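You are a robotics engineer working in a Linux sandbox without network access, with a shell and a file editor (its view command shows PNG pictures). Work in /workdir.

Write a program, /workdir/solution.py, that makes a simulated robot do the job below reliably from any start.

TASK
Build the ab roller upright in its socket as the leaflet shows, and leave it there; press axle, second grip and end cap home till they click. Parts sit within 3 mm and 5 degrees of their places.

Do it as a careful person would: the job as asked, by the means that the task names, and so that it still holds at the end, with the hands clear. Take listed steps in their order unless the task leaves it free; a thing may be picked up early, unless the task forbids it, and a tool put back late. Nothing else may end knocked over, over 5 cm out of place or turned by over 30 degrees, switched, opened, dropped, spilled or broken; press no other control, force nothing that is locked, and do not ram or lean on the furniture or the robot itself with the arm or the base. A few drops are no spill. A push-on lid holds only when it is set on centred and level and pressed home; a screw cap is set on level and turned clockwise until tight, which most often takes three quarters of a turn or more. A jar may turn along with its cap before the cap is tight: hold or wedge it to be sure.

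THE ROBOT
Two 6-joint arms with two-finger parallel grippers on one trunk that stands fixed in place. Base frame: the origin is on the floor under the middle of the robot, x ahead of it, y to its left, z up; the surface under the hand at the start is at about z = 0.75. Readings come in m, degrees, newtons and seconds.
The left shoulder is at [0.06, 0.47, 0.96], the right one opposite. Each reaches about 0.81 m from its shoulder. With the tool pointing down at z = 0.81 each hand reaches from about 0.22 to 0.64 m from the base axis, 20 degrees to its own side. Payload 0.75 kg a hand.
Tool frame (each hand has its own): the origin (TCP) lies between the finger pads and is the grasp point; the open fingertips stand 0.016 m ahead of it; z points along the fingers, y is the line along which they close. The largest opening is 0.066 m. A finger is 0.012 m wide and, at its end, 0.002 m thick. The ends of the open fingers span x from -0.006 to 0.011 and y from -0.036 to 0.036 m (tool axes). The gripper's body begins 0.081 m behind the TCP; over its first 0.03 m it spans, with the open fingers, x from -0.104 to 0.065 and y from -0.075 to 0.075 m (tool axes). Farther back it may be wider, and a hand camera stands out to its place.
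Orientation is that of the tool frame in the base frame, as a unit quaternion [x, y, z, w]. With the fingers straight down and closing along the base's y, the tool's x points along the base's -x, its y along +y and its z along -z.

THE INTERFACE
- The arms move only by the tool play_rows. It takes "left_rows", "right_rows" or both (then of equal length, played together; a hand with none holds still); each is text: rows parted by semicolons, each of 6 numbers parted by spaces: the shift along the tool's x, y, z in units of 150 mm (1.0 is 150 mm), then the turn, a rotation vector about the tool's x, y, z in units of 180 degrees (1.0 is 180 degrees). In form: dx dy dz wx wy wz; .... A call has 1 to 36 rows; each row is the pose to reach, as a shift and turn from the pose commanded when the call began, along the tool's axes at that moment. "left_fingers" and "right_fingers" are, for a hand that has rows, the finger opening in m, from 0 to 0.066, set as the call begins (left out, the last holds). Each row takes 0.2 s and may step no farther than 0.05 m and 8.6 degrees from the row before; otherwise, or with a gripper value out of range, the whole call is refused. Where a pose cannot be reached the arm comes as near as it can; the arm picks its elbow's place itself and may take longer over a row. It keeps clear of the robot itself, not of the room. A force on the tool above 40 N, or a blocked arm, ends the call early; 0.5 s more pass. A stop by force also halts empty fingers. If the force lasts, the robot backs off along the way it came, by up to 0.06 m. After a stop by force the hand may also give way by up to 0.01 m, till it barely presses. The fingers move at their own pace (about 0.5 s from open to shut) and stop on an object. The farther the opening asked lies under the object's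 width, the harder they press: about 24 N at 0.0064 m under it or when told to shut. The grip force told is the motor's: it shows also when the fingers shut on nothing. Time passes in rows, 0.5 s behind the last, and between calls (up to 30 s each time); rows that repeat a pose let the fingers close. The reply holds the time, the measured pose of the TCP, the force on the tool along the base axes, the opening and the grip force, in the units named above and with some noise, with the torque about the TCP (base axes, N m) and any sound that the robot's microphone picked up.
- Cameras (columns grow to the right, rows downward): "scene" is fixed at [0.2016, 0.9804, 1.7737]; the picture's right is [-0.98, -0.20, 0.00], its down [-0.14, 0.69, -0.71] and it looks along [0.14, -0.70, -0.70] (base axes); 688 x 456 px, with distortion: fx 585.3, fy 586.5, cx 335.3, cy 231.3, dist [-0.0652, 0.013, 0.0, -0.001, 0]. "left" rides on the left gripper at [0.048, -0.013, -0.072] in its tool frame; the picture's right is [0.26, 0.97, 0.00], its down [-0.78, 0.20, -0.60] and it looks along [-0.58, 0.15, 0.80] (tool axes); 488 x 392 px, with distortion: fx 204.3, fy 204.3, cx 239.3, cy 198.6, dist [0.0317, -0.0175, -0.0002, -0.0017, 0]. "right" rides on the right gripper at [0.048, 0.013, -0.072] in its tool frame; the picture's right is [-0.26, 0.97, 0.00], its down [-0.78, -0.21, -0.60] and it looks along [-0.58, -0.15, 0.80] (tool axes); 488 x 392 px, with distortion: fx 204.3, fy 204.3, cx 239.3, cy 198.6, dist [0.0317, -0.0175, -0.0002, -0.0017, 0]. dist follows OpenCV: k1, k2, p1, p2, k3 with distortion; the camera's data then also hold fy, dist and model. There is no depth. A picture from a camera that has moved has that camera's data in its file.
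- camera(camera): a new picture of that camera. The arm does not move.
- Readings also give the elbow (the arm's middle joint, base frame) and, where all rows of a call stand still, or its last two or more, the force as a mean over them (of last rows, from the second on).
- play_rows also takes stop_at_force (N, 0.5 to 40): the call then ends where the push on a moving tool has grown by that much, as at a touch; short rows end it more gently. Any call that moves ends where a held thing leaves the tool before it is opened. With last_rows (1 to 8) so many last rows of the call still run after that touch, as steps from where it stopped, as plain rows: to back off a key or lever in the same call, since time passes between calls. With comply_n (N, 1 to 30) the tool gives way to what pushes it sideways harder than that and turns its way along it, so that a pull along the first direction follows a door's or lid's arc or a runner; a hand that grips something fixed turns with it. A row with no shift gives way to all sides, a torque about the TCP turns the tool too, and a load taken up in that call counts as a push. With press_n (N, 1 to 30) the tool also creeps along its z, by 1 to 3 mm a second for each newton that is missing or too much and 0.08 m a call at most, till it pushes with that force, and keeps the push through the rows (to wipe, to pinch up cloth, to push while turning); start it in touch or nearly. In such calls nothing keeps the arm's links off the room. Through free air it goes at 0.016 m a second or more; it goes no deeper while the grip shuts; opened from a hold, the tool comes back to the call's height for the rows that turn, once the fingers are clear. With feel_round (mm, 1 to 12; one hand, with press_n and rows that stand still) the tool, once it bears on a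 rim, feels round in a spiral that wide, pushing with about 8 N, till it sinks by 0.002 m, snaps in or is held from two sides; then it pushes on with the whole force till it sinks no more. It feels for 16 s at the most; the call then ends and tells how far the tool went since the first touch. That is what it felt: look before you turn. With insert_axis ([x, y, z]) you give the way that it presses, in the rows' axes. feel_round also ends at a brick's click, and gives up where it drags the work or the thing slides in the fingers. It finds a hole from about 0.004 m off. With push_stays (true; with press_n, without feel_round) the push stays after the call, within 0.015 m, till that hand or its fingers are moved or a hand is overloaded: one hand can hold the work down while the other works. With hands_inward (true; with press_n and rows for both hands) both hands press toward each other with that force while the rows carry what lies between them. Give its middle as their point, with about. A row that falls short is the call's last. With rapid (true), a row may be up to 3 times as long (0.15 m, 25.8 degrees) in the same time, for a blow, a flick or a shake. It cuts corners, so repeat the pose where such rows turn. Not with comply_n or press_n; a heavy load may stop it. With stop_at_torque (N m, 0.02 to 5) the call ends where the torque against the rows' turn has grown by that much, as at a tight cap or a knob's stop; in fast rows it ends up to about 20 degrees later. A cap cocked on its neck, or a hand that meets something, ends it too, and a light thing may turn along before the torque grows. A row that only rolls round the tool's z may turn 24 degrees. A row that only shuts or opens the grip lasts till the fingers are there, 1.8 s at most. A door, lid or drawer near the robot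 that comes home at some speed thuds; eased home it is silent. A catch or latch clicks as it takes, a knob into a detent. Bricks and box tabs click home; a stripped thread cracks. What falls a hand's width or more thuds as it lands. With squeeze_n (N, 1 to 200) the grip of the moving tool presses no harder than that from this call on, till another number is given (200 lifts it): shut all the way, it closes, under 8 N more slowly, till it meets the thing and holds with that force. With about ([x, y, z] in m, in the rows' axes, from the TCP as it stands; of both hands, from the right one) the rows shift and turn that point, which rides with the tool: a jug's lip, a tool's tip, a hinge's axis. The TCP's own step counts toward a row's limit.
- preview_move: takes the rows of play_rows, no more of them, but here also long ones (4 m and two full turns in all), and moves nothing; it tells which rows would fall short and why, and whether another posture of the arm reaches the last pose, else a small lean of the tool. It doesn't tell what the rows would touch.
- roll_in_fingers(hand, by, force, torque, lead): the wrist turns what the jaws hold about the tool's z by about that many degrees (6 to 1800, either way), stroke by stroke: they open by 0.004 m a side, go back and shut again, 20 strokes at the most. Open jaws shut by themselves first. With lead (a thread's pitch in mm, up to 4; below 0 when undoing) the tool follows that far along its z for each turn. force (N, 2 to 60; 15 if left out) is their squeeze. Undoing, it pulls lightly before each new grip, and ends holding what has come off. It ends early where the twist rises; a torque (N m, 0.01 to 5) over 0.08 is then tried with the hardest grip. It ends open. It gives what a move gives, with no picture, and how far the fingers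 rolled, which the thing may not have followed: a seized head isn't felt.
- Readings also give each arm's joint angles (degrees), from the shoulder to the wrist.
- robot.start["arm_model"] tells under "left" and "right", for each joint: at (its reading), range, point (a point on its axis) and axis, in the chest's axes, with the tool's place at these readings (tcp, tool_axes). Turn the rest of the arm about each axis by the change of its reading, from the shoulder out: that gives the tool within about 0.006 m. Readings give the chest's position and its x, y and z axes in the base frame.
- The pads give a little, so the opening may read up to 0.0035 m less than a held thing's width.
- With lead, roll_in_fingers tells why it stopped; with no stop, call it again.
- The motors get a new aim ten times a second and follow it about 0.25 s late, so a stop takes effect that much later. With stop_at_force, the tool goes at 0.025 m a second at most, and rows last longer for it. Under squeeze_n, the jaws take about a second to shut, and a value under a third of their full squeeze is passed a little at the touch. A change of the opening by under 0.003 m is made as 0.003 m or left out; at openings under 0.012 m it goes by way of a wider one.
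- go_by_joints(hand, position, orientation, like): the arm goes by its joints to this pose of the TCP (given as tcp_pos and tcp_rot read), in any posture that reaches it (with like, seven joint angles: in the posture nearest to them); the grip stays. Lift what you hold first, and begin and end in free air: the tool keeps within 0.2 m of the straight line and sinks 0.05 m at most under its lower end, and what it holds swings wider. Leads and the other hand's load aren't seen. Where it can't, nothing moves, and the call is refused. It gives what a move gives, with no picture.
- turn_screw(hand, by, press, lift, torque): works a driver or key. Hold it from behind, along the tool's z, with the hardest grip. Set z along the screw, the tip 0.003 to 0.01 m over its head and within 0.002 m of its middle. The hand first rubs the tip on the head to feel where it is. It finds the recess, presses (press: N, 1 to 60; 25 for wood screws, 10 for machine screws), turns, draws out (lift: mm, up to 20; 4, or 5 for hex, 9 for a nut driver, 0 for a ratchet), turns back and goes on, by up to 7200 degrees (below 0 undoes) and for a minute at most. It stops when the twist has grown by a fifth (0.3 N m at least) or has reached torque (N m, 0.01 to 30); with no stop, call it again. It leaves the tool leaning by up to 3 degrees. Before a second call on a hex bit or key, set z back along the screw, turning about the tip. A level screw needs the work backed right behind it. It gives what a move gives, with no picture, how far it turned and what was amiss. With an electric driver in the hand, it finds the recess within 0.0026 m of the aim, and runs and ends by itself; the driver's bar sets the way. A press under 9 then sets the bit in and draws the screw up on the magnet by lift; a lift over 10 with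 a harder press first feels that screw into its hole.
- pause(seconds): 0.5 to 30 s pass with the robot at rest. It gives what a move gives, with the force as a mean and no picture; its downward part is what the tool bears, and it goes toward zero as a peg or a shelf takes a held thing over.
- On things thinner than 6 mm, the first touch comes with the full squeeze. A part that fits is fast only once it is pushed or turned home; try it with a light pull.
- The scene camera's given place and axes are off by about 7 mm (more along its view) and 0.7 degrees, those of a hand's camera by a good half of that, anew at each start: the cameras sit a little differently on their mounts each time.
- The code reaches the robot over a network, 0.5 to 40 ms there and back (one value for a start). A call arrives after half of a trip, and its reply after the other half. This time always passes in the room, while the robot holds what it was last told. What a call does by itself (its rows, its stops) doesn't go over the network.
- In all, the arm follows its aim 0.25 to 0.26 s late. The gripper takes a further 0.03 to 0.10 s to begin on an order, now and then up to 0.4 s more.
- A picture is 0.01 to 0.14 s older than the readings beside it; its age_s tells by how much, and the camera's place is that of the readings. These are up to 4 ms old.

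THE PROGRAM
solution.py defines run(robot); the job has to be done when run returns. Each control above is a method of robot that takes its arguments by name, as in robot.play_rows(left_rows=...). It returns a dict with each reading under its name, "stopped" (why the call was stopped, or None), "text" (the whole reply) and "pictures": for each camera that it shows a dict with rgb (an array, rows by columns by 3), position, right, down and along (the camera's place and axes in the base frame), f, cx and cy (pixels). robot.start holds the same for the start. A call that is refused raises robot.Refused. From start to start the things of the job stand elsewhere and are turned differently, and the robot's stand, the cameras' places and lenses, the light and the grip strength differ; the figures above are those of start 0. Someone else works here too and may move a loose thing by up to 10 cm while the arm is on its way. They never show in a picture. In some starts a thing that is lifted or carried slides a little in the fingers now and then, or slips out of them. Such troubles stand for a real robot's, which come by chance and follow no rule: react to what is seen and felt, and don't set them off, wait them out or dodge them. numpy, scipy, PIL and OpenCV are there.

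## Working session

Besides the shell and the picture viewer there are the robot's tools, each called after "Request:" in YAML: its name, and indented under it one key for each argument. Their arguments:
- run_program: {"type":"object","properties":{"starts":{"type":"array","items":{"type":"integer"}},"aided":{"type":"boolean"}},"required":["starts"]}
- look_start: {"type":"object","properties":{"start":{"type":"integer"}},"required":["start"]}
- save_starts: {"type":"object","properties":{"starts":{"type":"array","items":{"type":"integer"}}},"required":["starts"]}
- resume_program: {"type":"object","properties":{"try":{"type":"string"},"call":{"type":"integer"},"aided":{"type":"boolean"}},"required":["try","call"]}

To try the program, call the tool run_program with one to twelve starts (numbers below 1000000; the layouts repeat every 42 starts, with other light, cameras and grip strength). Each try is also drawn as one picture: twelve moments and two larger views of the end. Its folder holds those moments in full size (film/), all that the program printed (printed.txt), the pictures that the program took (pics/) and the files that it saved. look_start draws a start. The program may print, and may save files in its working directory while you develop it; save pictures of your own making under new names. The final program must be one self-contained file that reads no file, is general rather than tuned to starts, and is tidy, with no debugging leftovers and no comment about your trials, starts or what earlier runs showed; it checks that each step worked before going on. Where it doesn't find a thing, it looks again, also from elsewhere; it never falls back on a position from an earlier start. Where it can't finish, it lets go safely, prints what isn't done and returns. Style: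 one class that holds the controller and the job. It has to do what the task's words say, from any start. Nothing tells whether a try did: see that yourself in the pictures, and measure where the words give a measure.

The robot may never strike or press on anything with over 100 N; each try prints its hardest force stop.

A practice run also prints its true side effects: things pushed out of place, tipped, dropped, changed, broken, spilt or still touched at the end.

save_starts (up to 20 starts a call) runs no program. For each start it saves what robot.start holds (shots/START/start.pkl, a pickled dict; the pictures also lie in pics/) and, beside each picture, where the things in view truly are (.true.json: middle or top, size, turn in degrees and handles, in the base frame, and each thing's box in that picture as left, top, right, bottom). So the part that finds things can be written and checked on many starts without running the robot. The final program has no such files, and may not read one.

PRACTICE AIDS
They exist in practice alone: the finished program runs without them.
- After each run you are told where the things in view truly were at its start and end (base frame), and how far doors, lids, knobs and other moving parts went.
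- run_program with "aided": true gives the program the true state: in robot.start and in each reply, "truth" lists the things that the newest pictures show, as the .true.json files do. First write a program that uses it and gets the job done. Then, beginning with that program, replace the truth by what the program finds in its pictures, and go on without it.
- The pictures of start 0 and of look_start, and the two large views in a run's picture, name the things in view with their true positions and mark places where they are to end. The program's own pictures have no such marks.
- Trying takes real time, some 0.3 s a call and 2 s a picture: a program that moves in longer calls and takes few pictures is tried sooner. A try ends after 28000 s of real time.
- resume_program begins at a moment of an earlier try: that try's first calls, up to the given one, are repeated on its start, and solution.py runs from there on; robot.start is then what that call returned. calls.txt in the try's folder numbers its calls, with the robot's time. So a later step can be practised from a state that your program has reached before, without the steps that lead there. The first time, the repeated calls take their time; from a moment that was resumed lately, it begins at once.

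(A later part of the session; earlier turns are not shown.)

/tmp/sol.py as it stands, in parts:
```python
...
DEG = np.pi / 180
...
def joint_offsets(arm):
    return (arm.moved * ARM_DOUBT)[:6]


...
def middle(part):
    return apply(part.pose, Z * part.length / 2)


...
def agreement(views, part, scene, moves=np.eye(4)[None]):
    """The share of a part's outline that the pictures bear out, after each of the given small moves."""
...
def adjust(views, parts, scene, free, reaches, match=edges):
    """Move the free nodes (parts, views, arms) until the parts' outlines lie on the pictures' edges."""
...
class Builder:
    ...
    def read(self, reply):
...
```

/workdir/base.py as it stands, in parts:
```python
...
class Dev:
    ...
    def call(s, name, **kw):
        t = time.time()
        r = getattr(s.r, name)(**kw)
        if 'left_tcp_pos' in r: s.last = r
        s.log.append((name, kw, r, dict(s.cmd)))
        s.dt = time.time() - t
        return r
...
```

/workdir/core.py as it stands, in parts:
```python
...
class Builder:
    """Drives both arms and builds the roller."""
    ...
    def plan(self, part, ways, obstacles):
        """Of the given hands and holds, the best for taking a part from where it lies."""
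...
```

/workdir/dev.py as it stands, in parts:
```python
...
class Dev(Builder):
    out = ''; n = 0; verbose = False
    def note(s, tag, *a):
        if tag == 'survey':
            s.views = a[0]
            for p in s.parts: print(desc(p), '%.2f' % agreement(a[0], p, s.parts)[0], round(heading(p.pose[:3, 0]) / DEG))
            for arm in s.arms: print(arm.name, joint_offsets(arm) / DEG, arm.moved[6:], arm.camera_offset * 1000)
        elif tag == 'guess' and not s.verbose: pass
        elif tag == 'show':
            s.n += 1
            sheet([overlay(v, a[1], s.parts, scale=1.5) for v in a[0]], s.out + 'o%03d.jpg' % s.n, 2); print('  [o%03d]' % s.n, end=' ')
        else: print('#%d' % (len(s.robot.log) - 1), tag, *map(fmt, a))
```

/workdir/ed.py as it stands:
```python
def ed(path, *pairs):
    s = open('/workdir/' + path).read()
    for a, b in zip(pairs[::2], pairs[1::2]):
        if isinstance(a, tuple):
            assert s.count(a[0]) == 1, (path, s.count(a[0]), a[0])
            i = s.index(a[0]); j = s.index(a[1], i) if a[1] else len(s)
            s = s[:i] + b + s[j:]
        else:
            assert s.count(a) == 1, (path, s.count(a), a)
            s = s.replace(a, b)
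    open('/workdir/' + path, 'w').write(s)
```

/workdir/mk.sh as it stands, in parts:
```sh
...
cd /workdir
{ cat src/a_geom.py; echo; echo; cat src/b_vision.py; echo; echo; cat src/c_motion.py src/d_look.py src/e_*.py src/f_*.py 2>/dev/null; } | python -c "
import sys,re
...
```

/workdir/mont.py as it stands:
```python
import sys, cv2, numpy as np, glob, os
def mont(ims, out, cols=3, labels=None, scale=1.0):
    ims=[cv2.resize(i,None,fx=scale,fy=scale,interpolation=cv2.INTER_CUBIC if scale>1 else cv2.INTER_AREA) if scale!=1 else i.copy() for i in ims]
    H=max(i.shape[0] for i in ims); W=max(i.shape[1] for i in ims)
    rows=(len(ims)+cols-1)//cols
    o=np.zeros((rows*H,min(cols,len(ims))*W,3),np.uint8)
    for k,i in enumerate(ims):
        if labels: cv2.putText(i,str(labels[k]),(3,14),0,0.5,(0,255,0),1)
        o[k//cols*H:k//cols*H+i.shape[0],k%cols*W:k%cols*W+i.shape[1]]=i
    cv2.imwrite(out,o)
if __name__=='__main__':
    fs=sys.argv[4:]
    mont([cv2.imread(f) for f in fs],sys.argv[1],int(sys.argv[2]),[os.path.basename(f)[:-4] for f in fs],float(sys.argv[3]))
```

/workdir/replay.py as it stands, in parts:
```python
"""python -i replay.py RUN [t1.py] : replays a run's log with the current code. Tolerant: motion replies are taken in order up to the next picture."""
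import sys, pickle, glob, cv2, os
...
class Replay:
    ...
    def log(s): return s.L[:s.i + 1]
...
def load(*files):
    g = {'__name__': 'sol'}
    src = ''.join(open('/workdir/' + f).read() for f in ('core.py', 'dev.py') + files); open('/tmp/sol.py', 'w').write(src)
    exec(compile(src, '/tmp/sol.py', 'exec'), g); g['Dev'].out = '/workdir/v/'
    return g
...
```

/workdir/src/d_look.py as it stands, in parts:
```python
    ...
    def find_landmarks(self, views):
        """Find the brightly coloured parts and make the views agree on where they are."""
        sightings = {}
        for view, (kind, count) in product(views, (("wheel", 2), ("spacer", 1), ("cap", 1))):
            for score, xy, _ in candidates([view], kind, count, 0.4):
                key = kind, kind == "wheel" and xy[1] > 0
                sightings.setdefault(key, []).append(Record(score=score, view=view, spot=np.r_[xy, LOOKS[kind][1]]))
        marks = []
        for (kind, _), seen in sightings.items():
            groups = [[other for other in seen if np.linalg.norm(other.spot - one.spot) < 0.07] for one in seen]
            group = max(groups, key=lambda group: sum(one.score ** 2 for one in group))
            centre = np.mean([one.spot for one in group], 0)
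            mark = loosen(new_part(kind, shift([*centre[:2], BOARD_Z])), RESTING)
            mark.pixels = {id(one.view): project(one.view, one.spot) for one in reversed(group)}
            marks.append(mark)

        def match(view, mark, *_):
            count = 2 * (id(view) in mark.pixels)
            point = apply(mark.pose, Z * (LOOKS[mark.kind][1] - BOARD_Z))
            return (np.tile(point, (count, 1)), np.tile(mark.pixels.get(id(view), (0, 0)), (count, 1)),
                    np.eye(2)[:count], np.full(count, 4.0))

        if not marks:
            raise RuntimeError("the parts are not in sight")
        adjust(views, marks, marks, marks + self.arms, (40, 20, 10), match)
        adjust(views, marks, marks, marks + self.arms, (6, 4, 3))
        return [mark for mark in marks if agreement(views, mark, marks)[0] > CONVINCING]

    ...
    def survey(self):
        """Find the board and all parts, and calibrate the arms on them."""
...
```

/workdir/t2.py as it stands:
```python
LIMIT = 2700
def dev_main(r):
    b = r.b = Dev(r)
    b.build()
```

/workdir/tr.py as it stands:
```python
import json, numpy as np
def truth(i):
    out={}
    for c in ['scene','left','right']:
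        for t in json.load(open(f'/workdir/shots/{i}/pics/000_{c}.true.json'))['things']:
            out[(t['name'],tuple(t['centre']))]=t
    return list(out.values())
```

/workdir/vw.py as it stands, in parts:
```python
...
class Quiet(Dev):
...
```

View /workdir/v/a10.jpg

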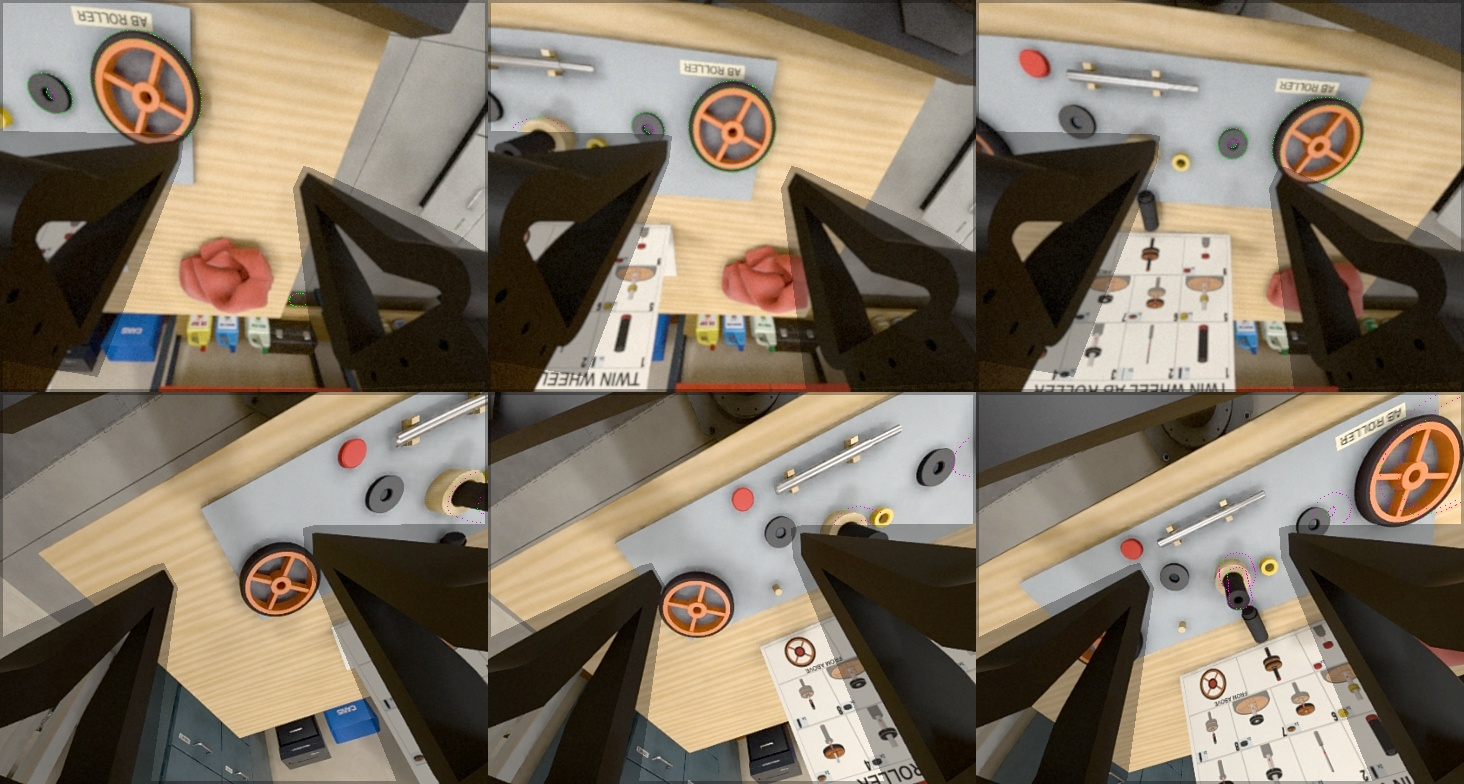

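```bash
cd /workdir && python - <<'E'
from ed import ed
ed('src/d_look.py',
'''        adjust(views, marks, marks, marks + self.arms, (40, 20, 10), match)
        adjust(views, marks, marks, marks + self.arms, (6, 4, 3))
''','''        adjust(views, marks, marks, marks + self.arms + views, (40, 20, 10), match)
        adjust(views, marks, marks, marks + self.arms + views, (6, 4, 3))
''')
E
./mk.sh dev.py t2.py
cat > so2.py <<'E'
"""sweep stage only, for every sweep in the runs"""
from vw import *
import re
class Stop(Exception): pass
for path in sys.argv[1:]:
    r=Replay(os.path.abspath(path)); L=r.L
    shots=[i for i,e in enumerate(L) if e[0]=='camera']; names=''.join(L[i][1]['camera'][0] for i in shots)
    starts=[0]+[sum(i<int(n) for i in shots) for n in re.findall(r'#(\d+) trouble the (?:pictures do not|socket is not in)',open(path+'/dev.txt').read())]
    T=np.array([t['centre'] for t in r.start['truth'] if 'capped' in t['name']][0])
    for k in starts[:int(os.environ.get('N',3))]:
        if names[k:k+6]!='lllrrr': continue
        b=r.b=Quiet(r); r.k=k; r.i=shots[k]-2
        V=[]; sh=b.shoot
        def shoot(a): V.append(sh(a)); return V[-1]
        b.shoot=shoot
        def cv(arm): raise Stop
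        b.calibration_views=cv
        try: b.survey()
        except RuntimeError as e: print(e,end=' ')
        except Stop: print('err',((middle(b.stack)-T)*1000).round()[:2],end=' ')
        print(path[5:],k,*['%s%.2f'%(p.kind[:2],agreement(V,p,b.parts)[0]) for p in b.parts],[(joint_offsets(a)/DEG)[3:].round(1).tolist() for a in b.arms])
E
python so2.py runs/020* runs/019*
```

```text
1564 final.py
err [2. 6.] 020_start10 0 wh0.99 sp0.88 ca0.96 wh0.99 so0.96 st0.89 gu0.81 gu0.79 [[-0.5, 0.4, 0.7], [5.4, -2.3, -0.2]]
err [2. 6.] 020_start10 26 wh0.99 sp0.89 ca0.96 wh0.99 so0.96 st0.91 gu0.81 gu0.80 [[-0.6, 0.5, 0.7], [5.4, -2.3, -0.4]]
err [2. 7.] 020_start10 52 wh0.99 sp0.89 ca0.96 wh0.99 so0.97 st0.92 gu0.81 gu0.81 [[-0.3, 0.8, 0.4], [5.4, -2.2, -0.3]]
err [-8.  6.] 020_start11 0 wh0.95 ca0.94 sp0.65 so0.74 st0.91 gu0.74 gu0.65 [[-3.2, 0.4, -0.1], [3.8, 1.4, -3.1]]
err [-5.  1.] 020_start11 26 wh0.94 ca0.96 sp0.70 wh0.99 so0.94 st0.91 gu0.80 gu0.77 [[-3.1, 0.4, -0.3], [3.7, 1.6, -2.7]]
err [-11.   6.] 020_start11 52 wh0.95 ca0.94 sp0.62 wh0.99 so0.84 st0.92 gu0.77 gu0.65 [[-3.1, 0.5, -0.2], [3.7, 1.5, -2.8]]
err [-2. -2.] 020_start13 0 wh0.99 ca0.92 sp0.76 wh0.99 so0.97 st0.95 gu0.78 gu0.75 [[0.7, -1.0, -1.6], [2.7, 0.8, -0.5]]
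err [3. 0.] 020_start14 0 wh0.98 ca0.95 sp0.77 wh0.99 so0.97 st0.90 gu0.83 gu0.77 [[-0.7, -0.5, -0.9], [-1.8, -0.7, 0.2]]
err [-4.  5.] 020_start21 0 wh0.97 ca0.90 sp0.89 wh0.97 so0.96 st0.95 gu0.78 gu0.77 [[-3.4, 2.5, 2.0], [3.2, -1.7, -1.1]]
err [-4.  5.] 020_start21 26 wh0.98 ca0.90 sp0.87 wh0.97 so0.96 st0.95 gu0.82 gu0.76 [[-3.4, 2.5, 1.9], [3.2, -1.6, -1.1]]
err [-5.  5.] 020_start21 52 wh0.96 ca0.91 sp0.87 wh0.97 so0.95 st0.95 gu0.82 gu0.70 [[-3.2, 2.7, 1.4], [3.2, -1.7, -1.2]]
err [ 2. -0.] 020_start23 0 wh0.99 sp0.94 ca0.93 wh0.99 so0.95 st0.97 gu0.83 gu0.80 [[-0.6, -1.0, -1.2], [3.3, -0.9, 2.0]]
err [ 3. -1.] 020_start23 6 wh0.99 sp0.91 ca0.94 wh0.99 so0.95 st0.97 gu0.83 gu0.80 [[-0.6, -1.0, -1.1], [3.3, -0.7, 2.0]]
err [ 2. -0.] 020_start23 12 wh0.98 sp0.90 ca0.94 wh0.99 so0.95 st0.97 gu0.83 gu0.80 [[-0.5, -0.9, -1.2], [3.2, -0.8, 2.0]]
err [-2. -3.] 020_start7 0 wh0.99 sp0.93 ca0.97 wh0.97 so0.98 st0.94 gu0.78 gu0.73 [[-0.7, -1.2, -0.2], [2.8, 2.7, -1.7]]
err [-2.  2.] 020_start9 0 wh0.99 sp0.69 ca0.96 wh0.99 so0.96 st0.93 gu0.78 gu0.74 [[1.9, 1.3, -1.4], [-2.3, -0.9, 0.9]]
err [-0. -3.] 019_start1 0 wh0.99 sp0.86 ca0.86 wh0.99 so0.85 st0.75 gu0.85 gu0.79 [[-1.1, 0.2, -1.4], [0.7, 0.4, -2.0]]
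err [-4.  1.] 019_start12 0 ca0.95 wh0.99 sp0.68 wh0.98 so0.97 st0.96 gu0.84 gu0.73 [[2.5, 1.4, 1.4], [-0.7, 0.6, 0.2]]
err [-4.  5.] 019_start21 0 wh0.97 ca0.91 sp0.88 wh0.97 so0.96 st0.95 gu0.77 gu0.73 [[-3.4, 2.5, 2.0], [3.2, -1.6, -1.1]]
err [ 2. -0.] 019_start23 0 wh0.99 sp0.93 ca0.93 wh0.99 so0.95 st0.97 gu0.83 gu0.79 [[-0.6, -1.0, -1.2], [3.3, -0.9, 1.9]]
err [3. 1.] 019_start4 0 ca0.96 wh0.95 sp0.92 wh0.99 so0.95 st0.92 gu0.83 gu0.77 [[0.2, -0.6, -3.8], [0.6, -1.4, 0.5]]
err [-2.  3.] 019_start8 0 wh0.99 ca0.96 sp0.90 wh0.98 so0.96 st0.95 gu0.80 gu0.79 [[1.8, 2.2, 4.4], [0.3, -1.1, 1.8]]
```

```bash
cd /workdir && awk '/#359 pick/,/#427 pick/' runs/020_start23/dev.txt | cut -c1-220 | head -24; awk '/#580 pick/,/#702 pick/' runs/020_start23/dev.txt | cut -c1-220| grep '#'; grep -A3 -m1 '^left' runs/020_start23/dev.txt | cut -c1-200
```

```text
#359 pick wheel [272.9 374.7 776.1] ax [ 0.   0.2 89.8] left 1.225 40 [  4.87  19.24 137.34 -41.65  55.55 155.93]
  [o017] #363 hover wheel [273.2 374.9 776.2] ax [ 0.  0. 90.] 0.8974 [ 0.37  0.18  0.11  0.16  0.   -0.25]
  [o018] #365 hover wheel [273.  374.7 776.1] ax [-0.1  0.  89.9] 0.8982 [ 0.12 -0.01  0.06  0.18 -0.11  0.03]
#369 shut 0.0375 [ 0.75  0.31  0.27  0.02 -0.    0.29]
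#376 over 0.3815 [-68.25   3.63  93.48  37.72  65.98 -68.5 ]
#376 watch [-0.06  0.98 -0.19] 0.2103 1 0.96
  [o019] #379 measure [ -0.64   2.53 270.26   0.71   0.81 125.81] slid [ 0.09  0.09  0.45  0.16  0.31 -0.13] [-0.04  0.68] [0.79 0.86 0.   0.84] 1
  [o020] #382 measure [ -1.31   2.5  251.19   0.34   1.45 125.87] slid [-0.23  0.1   0.05 -0.01 -0.04  0.  ] [-0.05  0.83] [0.81 0.61 0.   0.86] 1
  [o021] #385 measure [ -0.76   3.52 246.83   0.28   1.58 125.75] slid [ 0.21  0.11 -0.14 -0.   -0.03 -0.02] [-0.03  0.92] [0.8  0.47 0.   0.87] 2
  [o022] #397 measure [  1.82   2.14 241.92  -1.47   2.   125.96] slid [-0.24 -0.24  0.26  0.21 -0.02 -0.18] [0.55 0.35] [0.82 0.55 0.   0.86] 1
Mishap: the wheel did not go on.
#397 trouble the wheel did not go on
socket [331.2  98.3 778.9] ax [-0. -0. 90.] 0.97 0
stack [332.7  98.9 883.1] ax [ 0.6  0.3 89.3] 0.26 0
wheel [328.9 369.5 776.7] ax [-0.  -0.2 89.8] 0.99 6
wheel [ 368.6 -251.6  776.8] ax [-0.3  0.2 89.6] 0.99 13
spacer [367.6 -95.8 770.2] ax [-0.1 -0.1 89.9] 0.75 0
cap [242.4 -68.9 768.6] ax [-0.1  0.1 89.9] 0.96 0
guard [361.7 210.  768.2] ax [-0.1 -0.1 89.8] 0.84 0
grip [500.6 140.8 766.8] ax [ 27.2 -62.8  -0.6] 0.98 118
left [ 0.22  0.1  -0.22 -0.61 -1.01 -0.97] [-0.41 -0.15 -0.31 -0.25  0.55  0.04] [ 2.21 -4.19  4.92]
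right [-1.41 -0.69  0.52  3.5  -0.96  1.84] [-0.96  1.14  0.48  1.8   0.37 -0.3 ] [ 2.21 -1.48 -1.96]
#427 pick wheel [328.9 369.5 776.7] ax [-0.  -0.2 89.8] left 0.8927 40 [ -47.77   19.22  137.11   58.16   48.68 -147.93]
#580 pick guard [304.5 292.  768.4] ax [-0.  -0.2 89.8] left 0.4495 35 [-14.04  23.37 128.94 -46.52  49.19 143.78]
  [o044] #584 hover guard [304.3 291.6 767.8] ax [ 0.2  0.4 89.6] 0.9124 [-0.16 -0.25 -0.57 -0.54  0.2   0.  ]
  [o045] #586 hover guard [304.6 291.6 767.8] ax [ 0.2  0.5 89.5] 0.916 [ 0.15 -0.2  -0.62 -0.62  0.21  0.  ]
#590 shut 0.0513 [-0.08 -0.6  -0.25 -0.03 -0.03 -0.03]
#594 over 0.1003 [-53.85  -2.98 102.15   0.18  46.96   1.4 ]
#594 watch [ 0.59  0.72 -0.36] 0.2089 1 0.9036
  [o046] #598 measure [ -1.07   2.41 271.32   0.06   1.19  66.09] slid [ 0.21 -0.17 -1.49  0.78  0.15 -0.55] [-0.12 -0.05] [0.57 0.75 0.83 0.88] 1
  [o047] #601 measure [  0.98  -0.37 246.77   6.64   0.63  65.99] slid [ 1.48  0.69  4.08  0.29  6.49 -0.22] [-0.17 -0.11] [0.63 0.5  0.81 0.88] 1
  [o048] #604 measure [ -0.2   -0.26 251.68   2.61   0.21  66.08] slid [ 0.13  0.08  1.27  0.19  2.7  -0.17] [-0.16 -0.12] [0.68 0.74 0.82 0.89] 1
  [o049] #607 measure [ -0.38  -1.46 251.97  -1.03  -0.09  65.72] slid [-0.16  0.44  0.8   0.11 -0.51 -0.11] [-0.16 -0.1 ] [0.67 0.64 0.82 0.88] 1
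  [o050] #613 measure [ -3.06   0.12 240.68  -9.76  -1.82  65.48] slid [-1.66 -0.66 -4.92 -0.9  -8.89  0.84] [-0.21 -0.12] [0.67 0.56 0.85 0.88] 2
#613 trouble the guard did not go on
#651 pick guard [346.  286.1 769. ] ax [ 0.1 -0.1 89.9] left 0.422 35 [-14.45  29.76 114.84 -37.34  58.47 142.  ]
  [o051] #655 hover guard [346.1 285.8 767.8] ax [ 0.2  0.3 89.6] 0.8464 [ 0.15 -0.18 -1.26 -0.39  0.1   0.  ]
  [o052] #657 hover guard [345.9 285.7 767.9] ax [ 0.3  0.4 89.5] 0.9117 [-0.03 -0.23 -1.17 -0.44  0.19  0.  ]
#662 shut 0.0529 [ 0.43  0.18  0.16 -0.23 -0.19 -0.14]
#667 over 0.1106 [-55.16  -2.67 101.77   3.61  47.07  -3.1 ]
#667 watch [ 0.6   0.73 -0.34] 0.2265 1 0.9173
  [o053] #671 measure [ -1.03   0.97 271.18   0.41  -0.07  77.96] slid [ 0.09  0.13 -1.01  0.31  0.32 -0.21] [-0.11  0.27] [0.58 0.72 0.82 0.91] 1
  [o054] #674 measure [  1.93  -0.05 248.05   5.59   0.19  77.86] slid [ 1.15  0.69  4.86 -0.15  5.55  0.11] [-0.21  0.32] [0.63 0.64 0.82 0.91] 1
  [o055] #677 measure [  1.94  -0.17 250.25   1.98   1.39  77.96] slid [-0.67  0.34  3.2   0.58  2.27 -0.52] [-0.23  0.39] [0.67 0.57 0.83 0.91] 1
  [o056] #680 measure [ -1.91   1.44 253.34  -0.46   0.52  77.88] slid [ 0.35  0.15 -0.29  0.09  0.31 -0.09] [-0.19  0.38] [0.65 0.27 0.82 0.91] 2
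  [o057] #690 measure [  0.65   1.27 236.27  -0.8    0.07  78.04] slid [-0.34 -0.15  0.76 -0.17 -0.3   0.16] [-0.21  0.32] [0.67 0.49 0.85 0.91] 1
#693 lower 0.2104 [ -4.62   7.36 -24.39   2.9    2.47   0.56] [ 0.9 -1.   1.9]
#694 lower 0.186 [ 1.03 -0.34  0.86 -0.05 -0.15  0.13] [1.2 0.2 2.2]
  [o058] #699 seated [ 0.08  0.03  0.04 -0.01 -0.14  0.  ] 0.7217 [-0.02  0.18]
#702 pick grip [500.6 140.6 767. ] ax [ 27.1 -62.9  -0.1] left 4.852 80 [-43.8   58.74  49.34  17.78  77.43  13.06]
left [ 0.22  0.1  -0.22 -0.61 -1.01 -0.97] [-0.41 -0.15 -0.31 -0.25  0.55  0.04] [ 2.21 -4.19  4.92]
right [-1.41 -0.69  0.52  3.5  -0.96  1.84] [-0.96  1.14  0.48  1.8   0.37 -0.3 ] [ 2.21 -1.48 -1.96]
#224 pick axle [221.6  83.5 780. ] ax [ 10.3 -79.7   0.4] left 1.794 70 [-61.46  51.8   66.73 -14.95  88.57  26.57]
  [o001] #228 hover axle [221.8  82.7 779.7] ax [ 10.5 -79.5   0.3] 0.5606 [ 0.27 -0.77 -0.32  0.08  0.02  0.16]
```

```bash
cd /workdir && cat > ms.py <<'E'
"""python ms.py RUN kind call... : true pose of the held part rel. to the axle, with crops"""
from vw import *
path,kind=sys.argv[1:3]
L=pickle.load(open(path+'/log.pkl','rb'))
for i in map(int,sys.argv[3:]):
    for j in (i-1,i):
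        T=L[j][2].get('truth',[])
        print(j,[(t['name'][-6:],(np.array(t['centre'])*1000).round(1).tolist(),round(t['yaw']),round(t['tilt'],1)) for t in T if t['centre'][2]>0.96 or 'axle' in t['name']])
E
python ms.py runs/020_start23 guard 379 382 385 397 598 601 604 607 613 671 674 677 680; python - <<'E'
import cv2,numpy as np
ims=[cv2.imread('/workdir/runs/020_start23/o%03d.jpg'%k) for k in (46,47,48,50)]
o=[np.hstack([cv2.resize(i[130:430,190:540],None,fx=1.1,fy=1.1),cv2.resize(i[100:300,980:1213],(385,330))]) for i in ims]
cv2.imwrite('/workdir/v/a.jpg',np.vstack([np.hstack(o[:2]),np.hstack(o[2:])]))
E
```

```text
378 [(' wheel', [327.0, 99.0, 1046.0], 81, 0), ('r axle', [327.0, 97.0, 911.0], -123, 0)]
379 [(' wheel', [327.0, 99.0, 1046.0], 81, 0), ('r axle', [327.0, 97.0, 911.0], -123, 0)]
381 [(' wheel', [326.0, 100.0, 1027.0], 81, 1), ('r axle', [327.0, 97.0, 911.0], -123, 0)]
382 [(' wheel', [326.0, 100.0, 1027.0], 81, 1), ('r axle', [327.0, 97.0, 911.0], -123, 0)]
384 [(' wheel', [327.0, 102.0, 1022.0], 81, 0), ('r axle', [327.0, 97.0, 911.0], -123, 0)]
385 [(' wheel', [327.0, 102.0, 1022.0], 81, 0), ('r axle', [327.0, 97.0, 911.0], -123, 0)]
396 [(' wheel', [329.0, 100.0, 1018.0], 81, 3), ('r axle', [329.0, 96.0, 911.0], -123, 1)]
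397 [(' wheel', [329.0, 100.0, 1018.0], 81, 3), ('r axle', [329.0, 96.0, 911.0], -123, 1)]
597 [(' guard', [327.0, 100.0, 1039.0], -10, 1), ('r axle', [327.0, 97.0, 911.0], -123, 0)]
598 [(' guard', [327.0, 100.0, 1039.0], -10, 1), ('r axle', [327.0, 97.0, 911.0], -123, 0)]
600 [(' guard', [327.0, 98.0, 1018.0], -10, 1), ('r axle', [327.0, 97.0, 911.0], -123, 0)]
601 [(' guard', [327.0, 98.0, 1018.0], -10, 1), ('r axle', [327.0, 97.0, 911.0], -123, 0)]
603 [(' guard', [325.0, 99.0, 1024.0], -10, 6), ('r axle', [327.0, 97.0, 911.0], -123, 0)]
604 [(' guard', [325.0, 98.0, 1024.0], -10, 6), ('r axle', [327.0, 97.0, 911.0], -123, 0)]
606 [(' guard', [324.0, 99.0, 1025.0], -10, 9), ('r axle', [327.0, 97.0, 911.0], -123, 0)]
607 [(' guard', [324.0, 99.0, 1025.0], -10, 9), ('r axle', [327.0, 97.0, 911.0], -123, 0)]
612 [(' guard', [323.0, 99.0, 1009.0], -10, 9), ('r axle', [327.0, 97.0, 911.0], -123, 0)]
613 [(' guard', [323.0, 99.0, 1009.0], -10, 9), ('r axle', [327.0, 97.0, 911.0], -123, 0)]
670 [(' guard', [326.0, 97.0, 1039.0], 15, 1), ('r axle', [327.0, 97.0, 911.0], -123, 0)]
671 [(' guard', [326.0, 97.0, 1039.0], 15, 1), ('r axle', [327.0, 97.0, 911.0], -123, 0)]
673 [(' guard', [327.0, 98.0, 1020.0], 15, 0), ('r axle', [327.0, 97.0, 911.0], -123, 0)]
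674 [(' guard', [327.0, 98.0, 1020.0], 15, 0), ('r axle', [327.0, 97.0, 911.0], -123, 0)]
676 [(' guard', [325.0, 100.0, 1024.0], 16, 6), ('r axle', [327.0, 97.0, 911.0], -123, 0)]
677 [(' guard', [325.0, 100.0, 1024.0], 16, 6), ('r axle', [327.0, 97.0, 911.0], -123, 0)]
679 [(' guard', [321.0, 101.0, 1027.0], 16, 9), ('r axle', [327.0, 97.0, 911.0], -123, 0)]
680 [(' guard', [321.0, 101.0, 1027.0], 16, 9), ('r axle', [327.0, 97.0, 911.0], -123, 0)]
```

View /workdir/v/a.jpg

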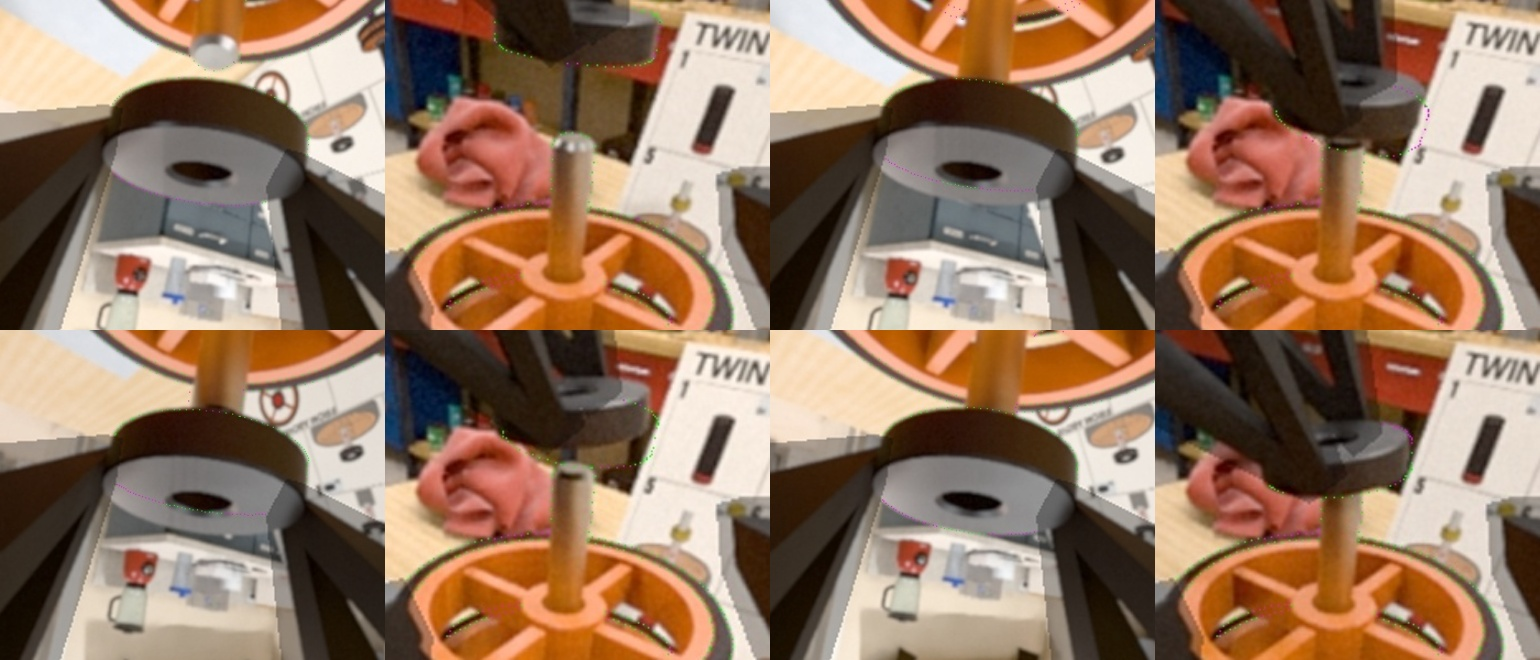

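```bash
cd /workdir && ls runs/020_start23 | grep -v '^o' ; mkdir -p old st && sed 's/marks + self.arms + views, (40/marks + self.arms, (40/; s/marks + self.arms + views, (6, 4, 3)/marks + self.arms, (6, 4, 3)/' core.py > old/core020.py && python - <<'E'
from ed import ed
ed('dev.py','''    def note(s, tag, *a):''','''    states = None
    def keep(s, what, **more):
        import copy
        if s.states is None: s.states = []
        arms = [{k: v for k, v in vars(a).items() if k != 'window'} for a in s.arms]
        s.states.append(copy.deepcopy(dict(what=what, call=len(s.robot.log) - 1, arms=arms, **more, **{k: getattr(s, k) for k in 'parts boxes socket stack board steps threaded clicked'.split()})))
        pickle.dump(s.states, open(s.out + 'states.pkl', 'wb'))
    def measure(s, arm, *a, **k):
        s.keep('measure', arm=arm.name); return Builder.measure(s, arm, *a, **k)
    def seat_gap(s, part, seat):
        s.keep('seat', part=part, seat=seat); return Builder.seat_gap(s, part, seat)
    def pick(s, part, plan):
        s.keep('pick', part=part, arm=plan.arm.name, tool=plan.tool); return Builder.pick(s, part, plan)
    def look_around(s):
        s.keep('look'); return Builder.look_around(s)
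    def note(s, tag, *a):''')
ed('replay.py',"('core.py', 'dev.py')","(os.environ.get('CORE', 'core.py'), 'dev.py')","g['Dev'].out = '/workdir/v/'","g['Dev'].out = os.environ.get('OUT', '/workdir/v/')")
E
(for s in 23 7 9; do CORE=old/core020.py OUT=/workdir/runs/020_start$s/ python replay.py runs/020_start$s t2.py > st/r$s.txt 2>&1; done) &
for s in 11 13 14; do CORE=old/core020.py OUT=/workdir/runs/020_start$s/ python replay.py runs/020_start$s t2.py > st/r$s.txt 2>&1; done; wait; tail -qn1 st/r*.txt
```

```text
calls.txt
dev.txt
film
film.png
log.pkl
pics
printed.txt
solution.py
diverged at 610
The roller is built and stands in its socket.
diverged at 224
The roller is built and stands in its socket.
The roller is built and stands in its socket.
The roller is built and stands in its socket.
```

```bash
cd /workdir && for s in 11 14; do diff <(grep -o '#[0-9]* pick.*' runs/020_start$s/dev.txt | cut -d' ' -f2- | cut -c1-90) <(grep -o '#[0-9]* pick.*' st/r$s.txt| cut -d' ' -f2- | cut -c1-90) | head -4; done; grep -o '\[o0..\] #[0-9]* measure' runs/020_start23/dev.txt | tr '\n' ' '; python mont.py v/a.jpg 2 0.55 runs/020_start23/o0{04,10,20,31,62,68}.jpg
```

```text
4,11d3
< pick spacer [418.5  -2.  770.3] ax [-0.1 -0.  89.9] right 0.2071 30 [ 61.36  51.01  67.98 
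< pick wheel [487.6 274.5 776.8] ax [-0.  -0.4 89.6] left 1.515 45 [ -42.41   36.37  103.59 
< pick spacer [ 458.5 -277.5  772.2] ax [-0.3  0.1 89.7] right 0.4174 30 [ 39.33  34.39 101.
4,10d3
< pick spacer [ 336.6 -115.6  770.7] ax [ 0.1  0.1 89.9] left 0.4449 30 [-70.63  58.34  52.9
< pick wheel [ 401.  -452.7  775.8] ax [ 0.2  0.1 89.8] right 0.7197 40 [ 23.95  28.9  116.0
< pick spacer [453.2  14.2 771.8] ax [-0.2  0.2 89.7] right 0.6548 30 [ 59.15  57.97  53.6  
[o003] #242 measure [o004] #245 measure [o005] #248 measure [o006] #251 measure [o007] #255 measure [o011] #293 measure [o012] #296 measure [o013] #302 measure [o019] #379 measure [o020] #382 measure [o021] #385 measure [o022] #397 measure [o025] #443 measure [o026] #446 measure [o027] #450 measure [o031] #484 measure [o032] #487 measure [o033] #490 measure [o034] #498 measure [o038] #525 measure [o039] #528 measure [o040] #534 measure [o046] #598 measure [o047] #601 measure [o048] #604 measure [o049] #607 measure [o050] #613 measure [o053] #671 measure [o054] #674 measure [o055] #677 measure [o056] #680 measure [o057] #690 measure [o061] #720 measure [o062] #723 measure [o063] #727 measure [o067] #762 measure [o068] #765 measure [o069] #772 measure 
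```

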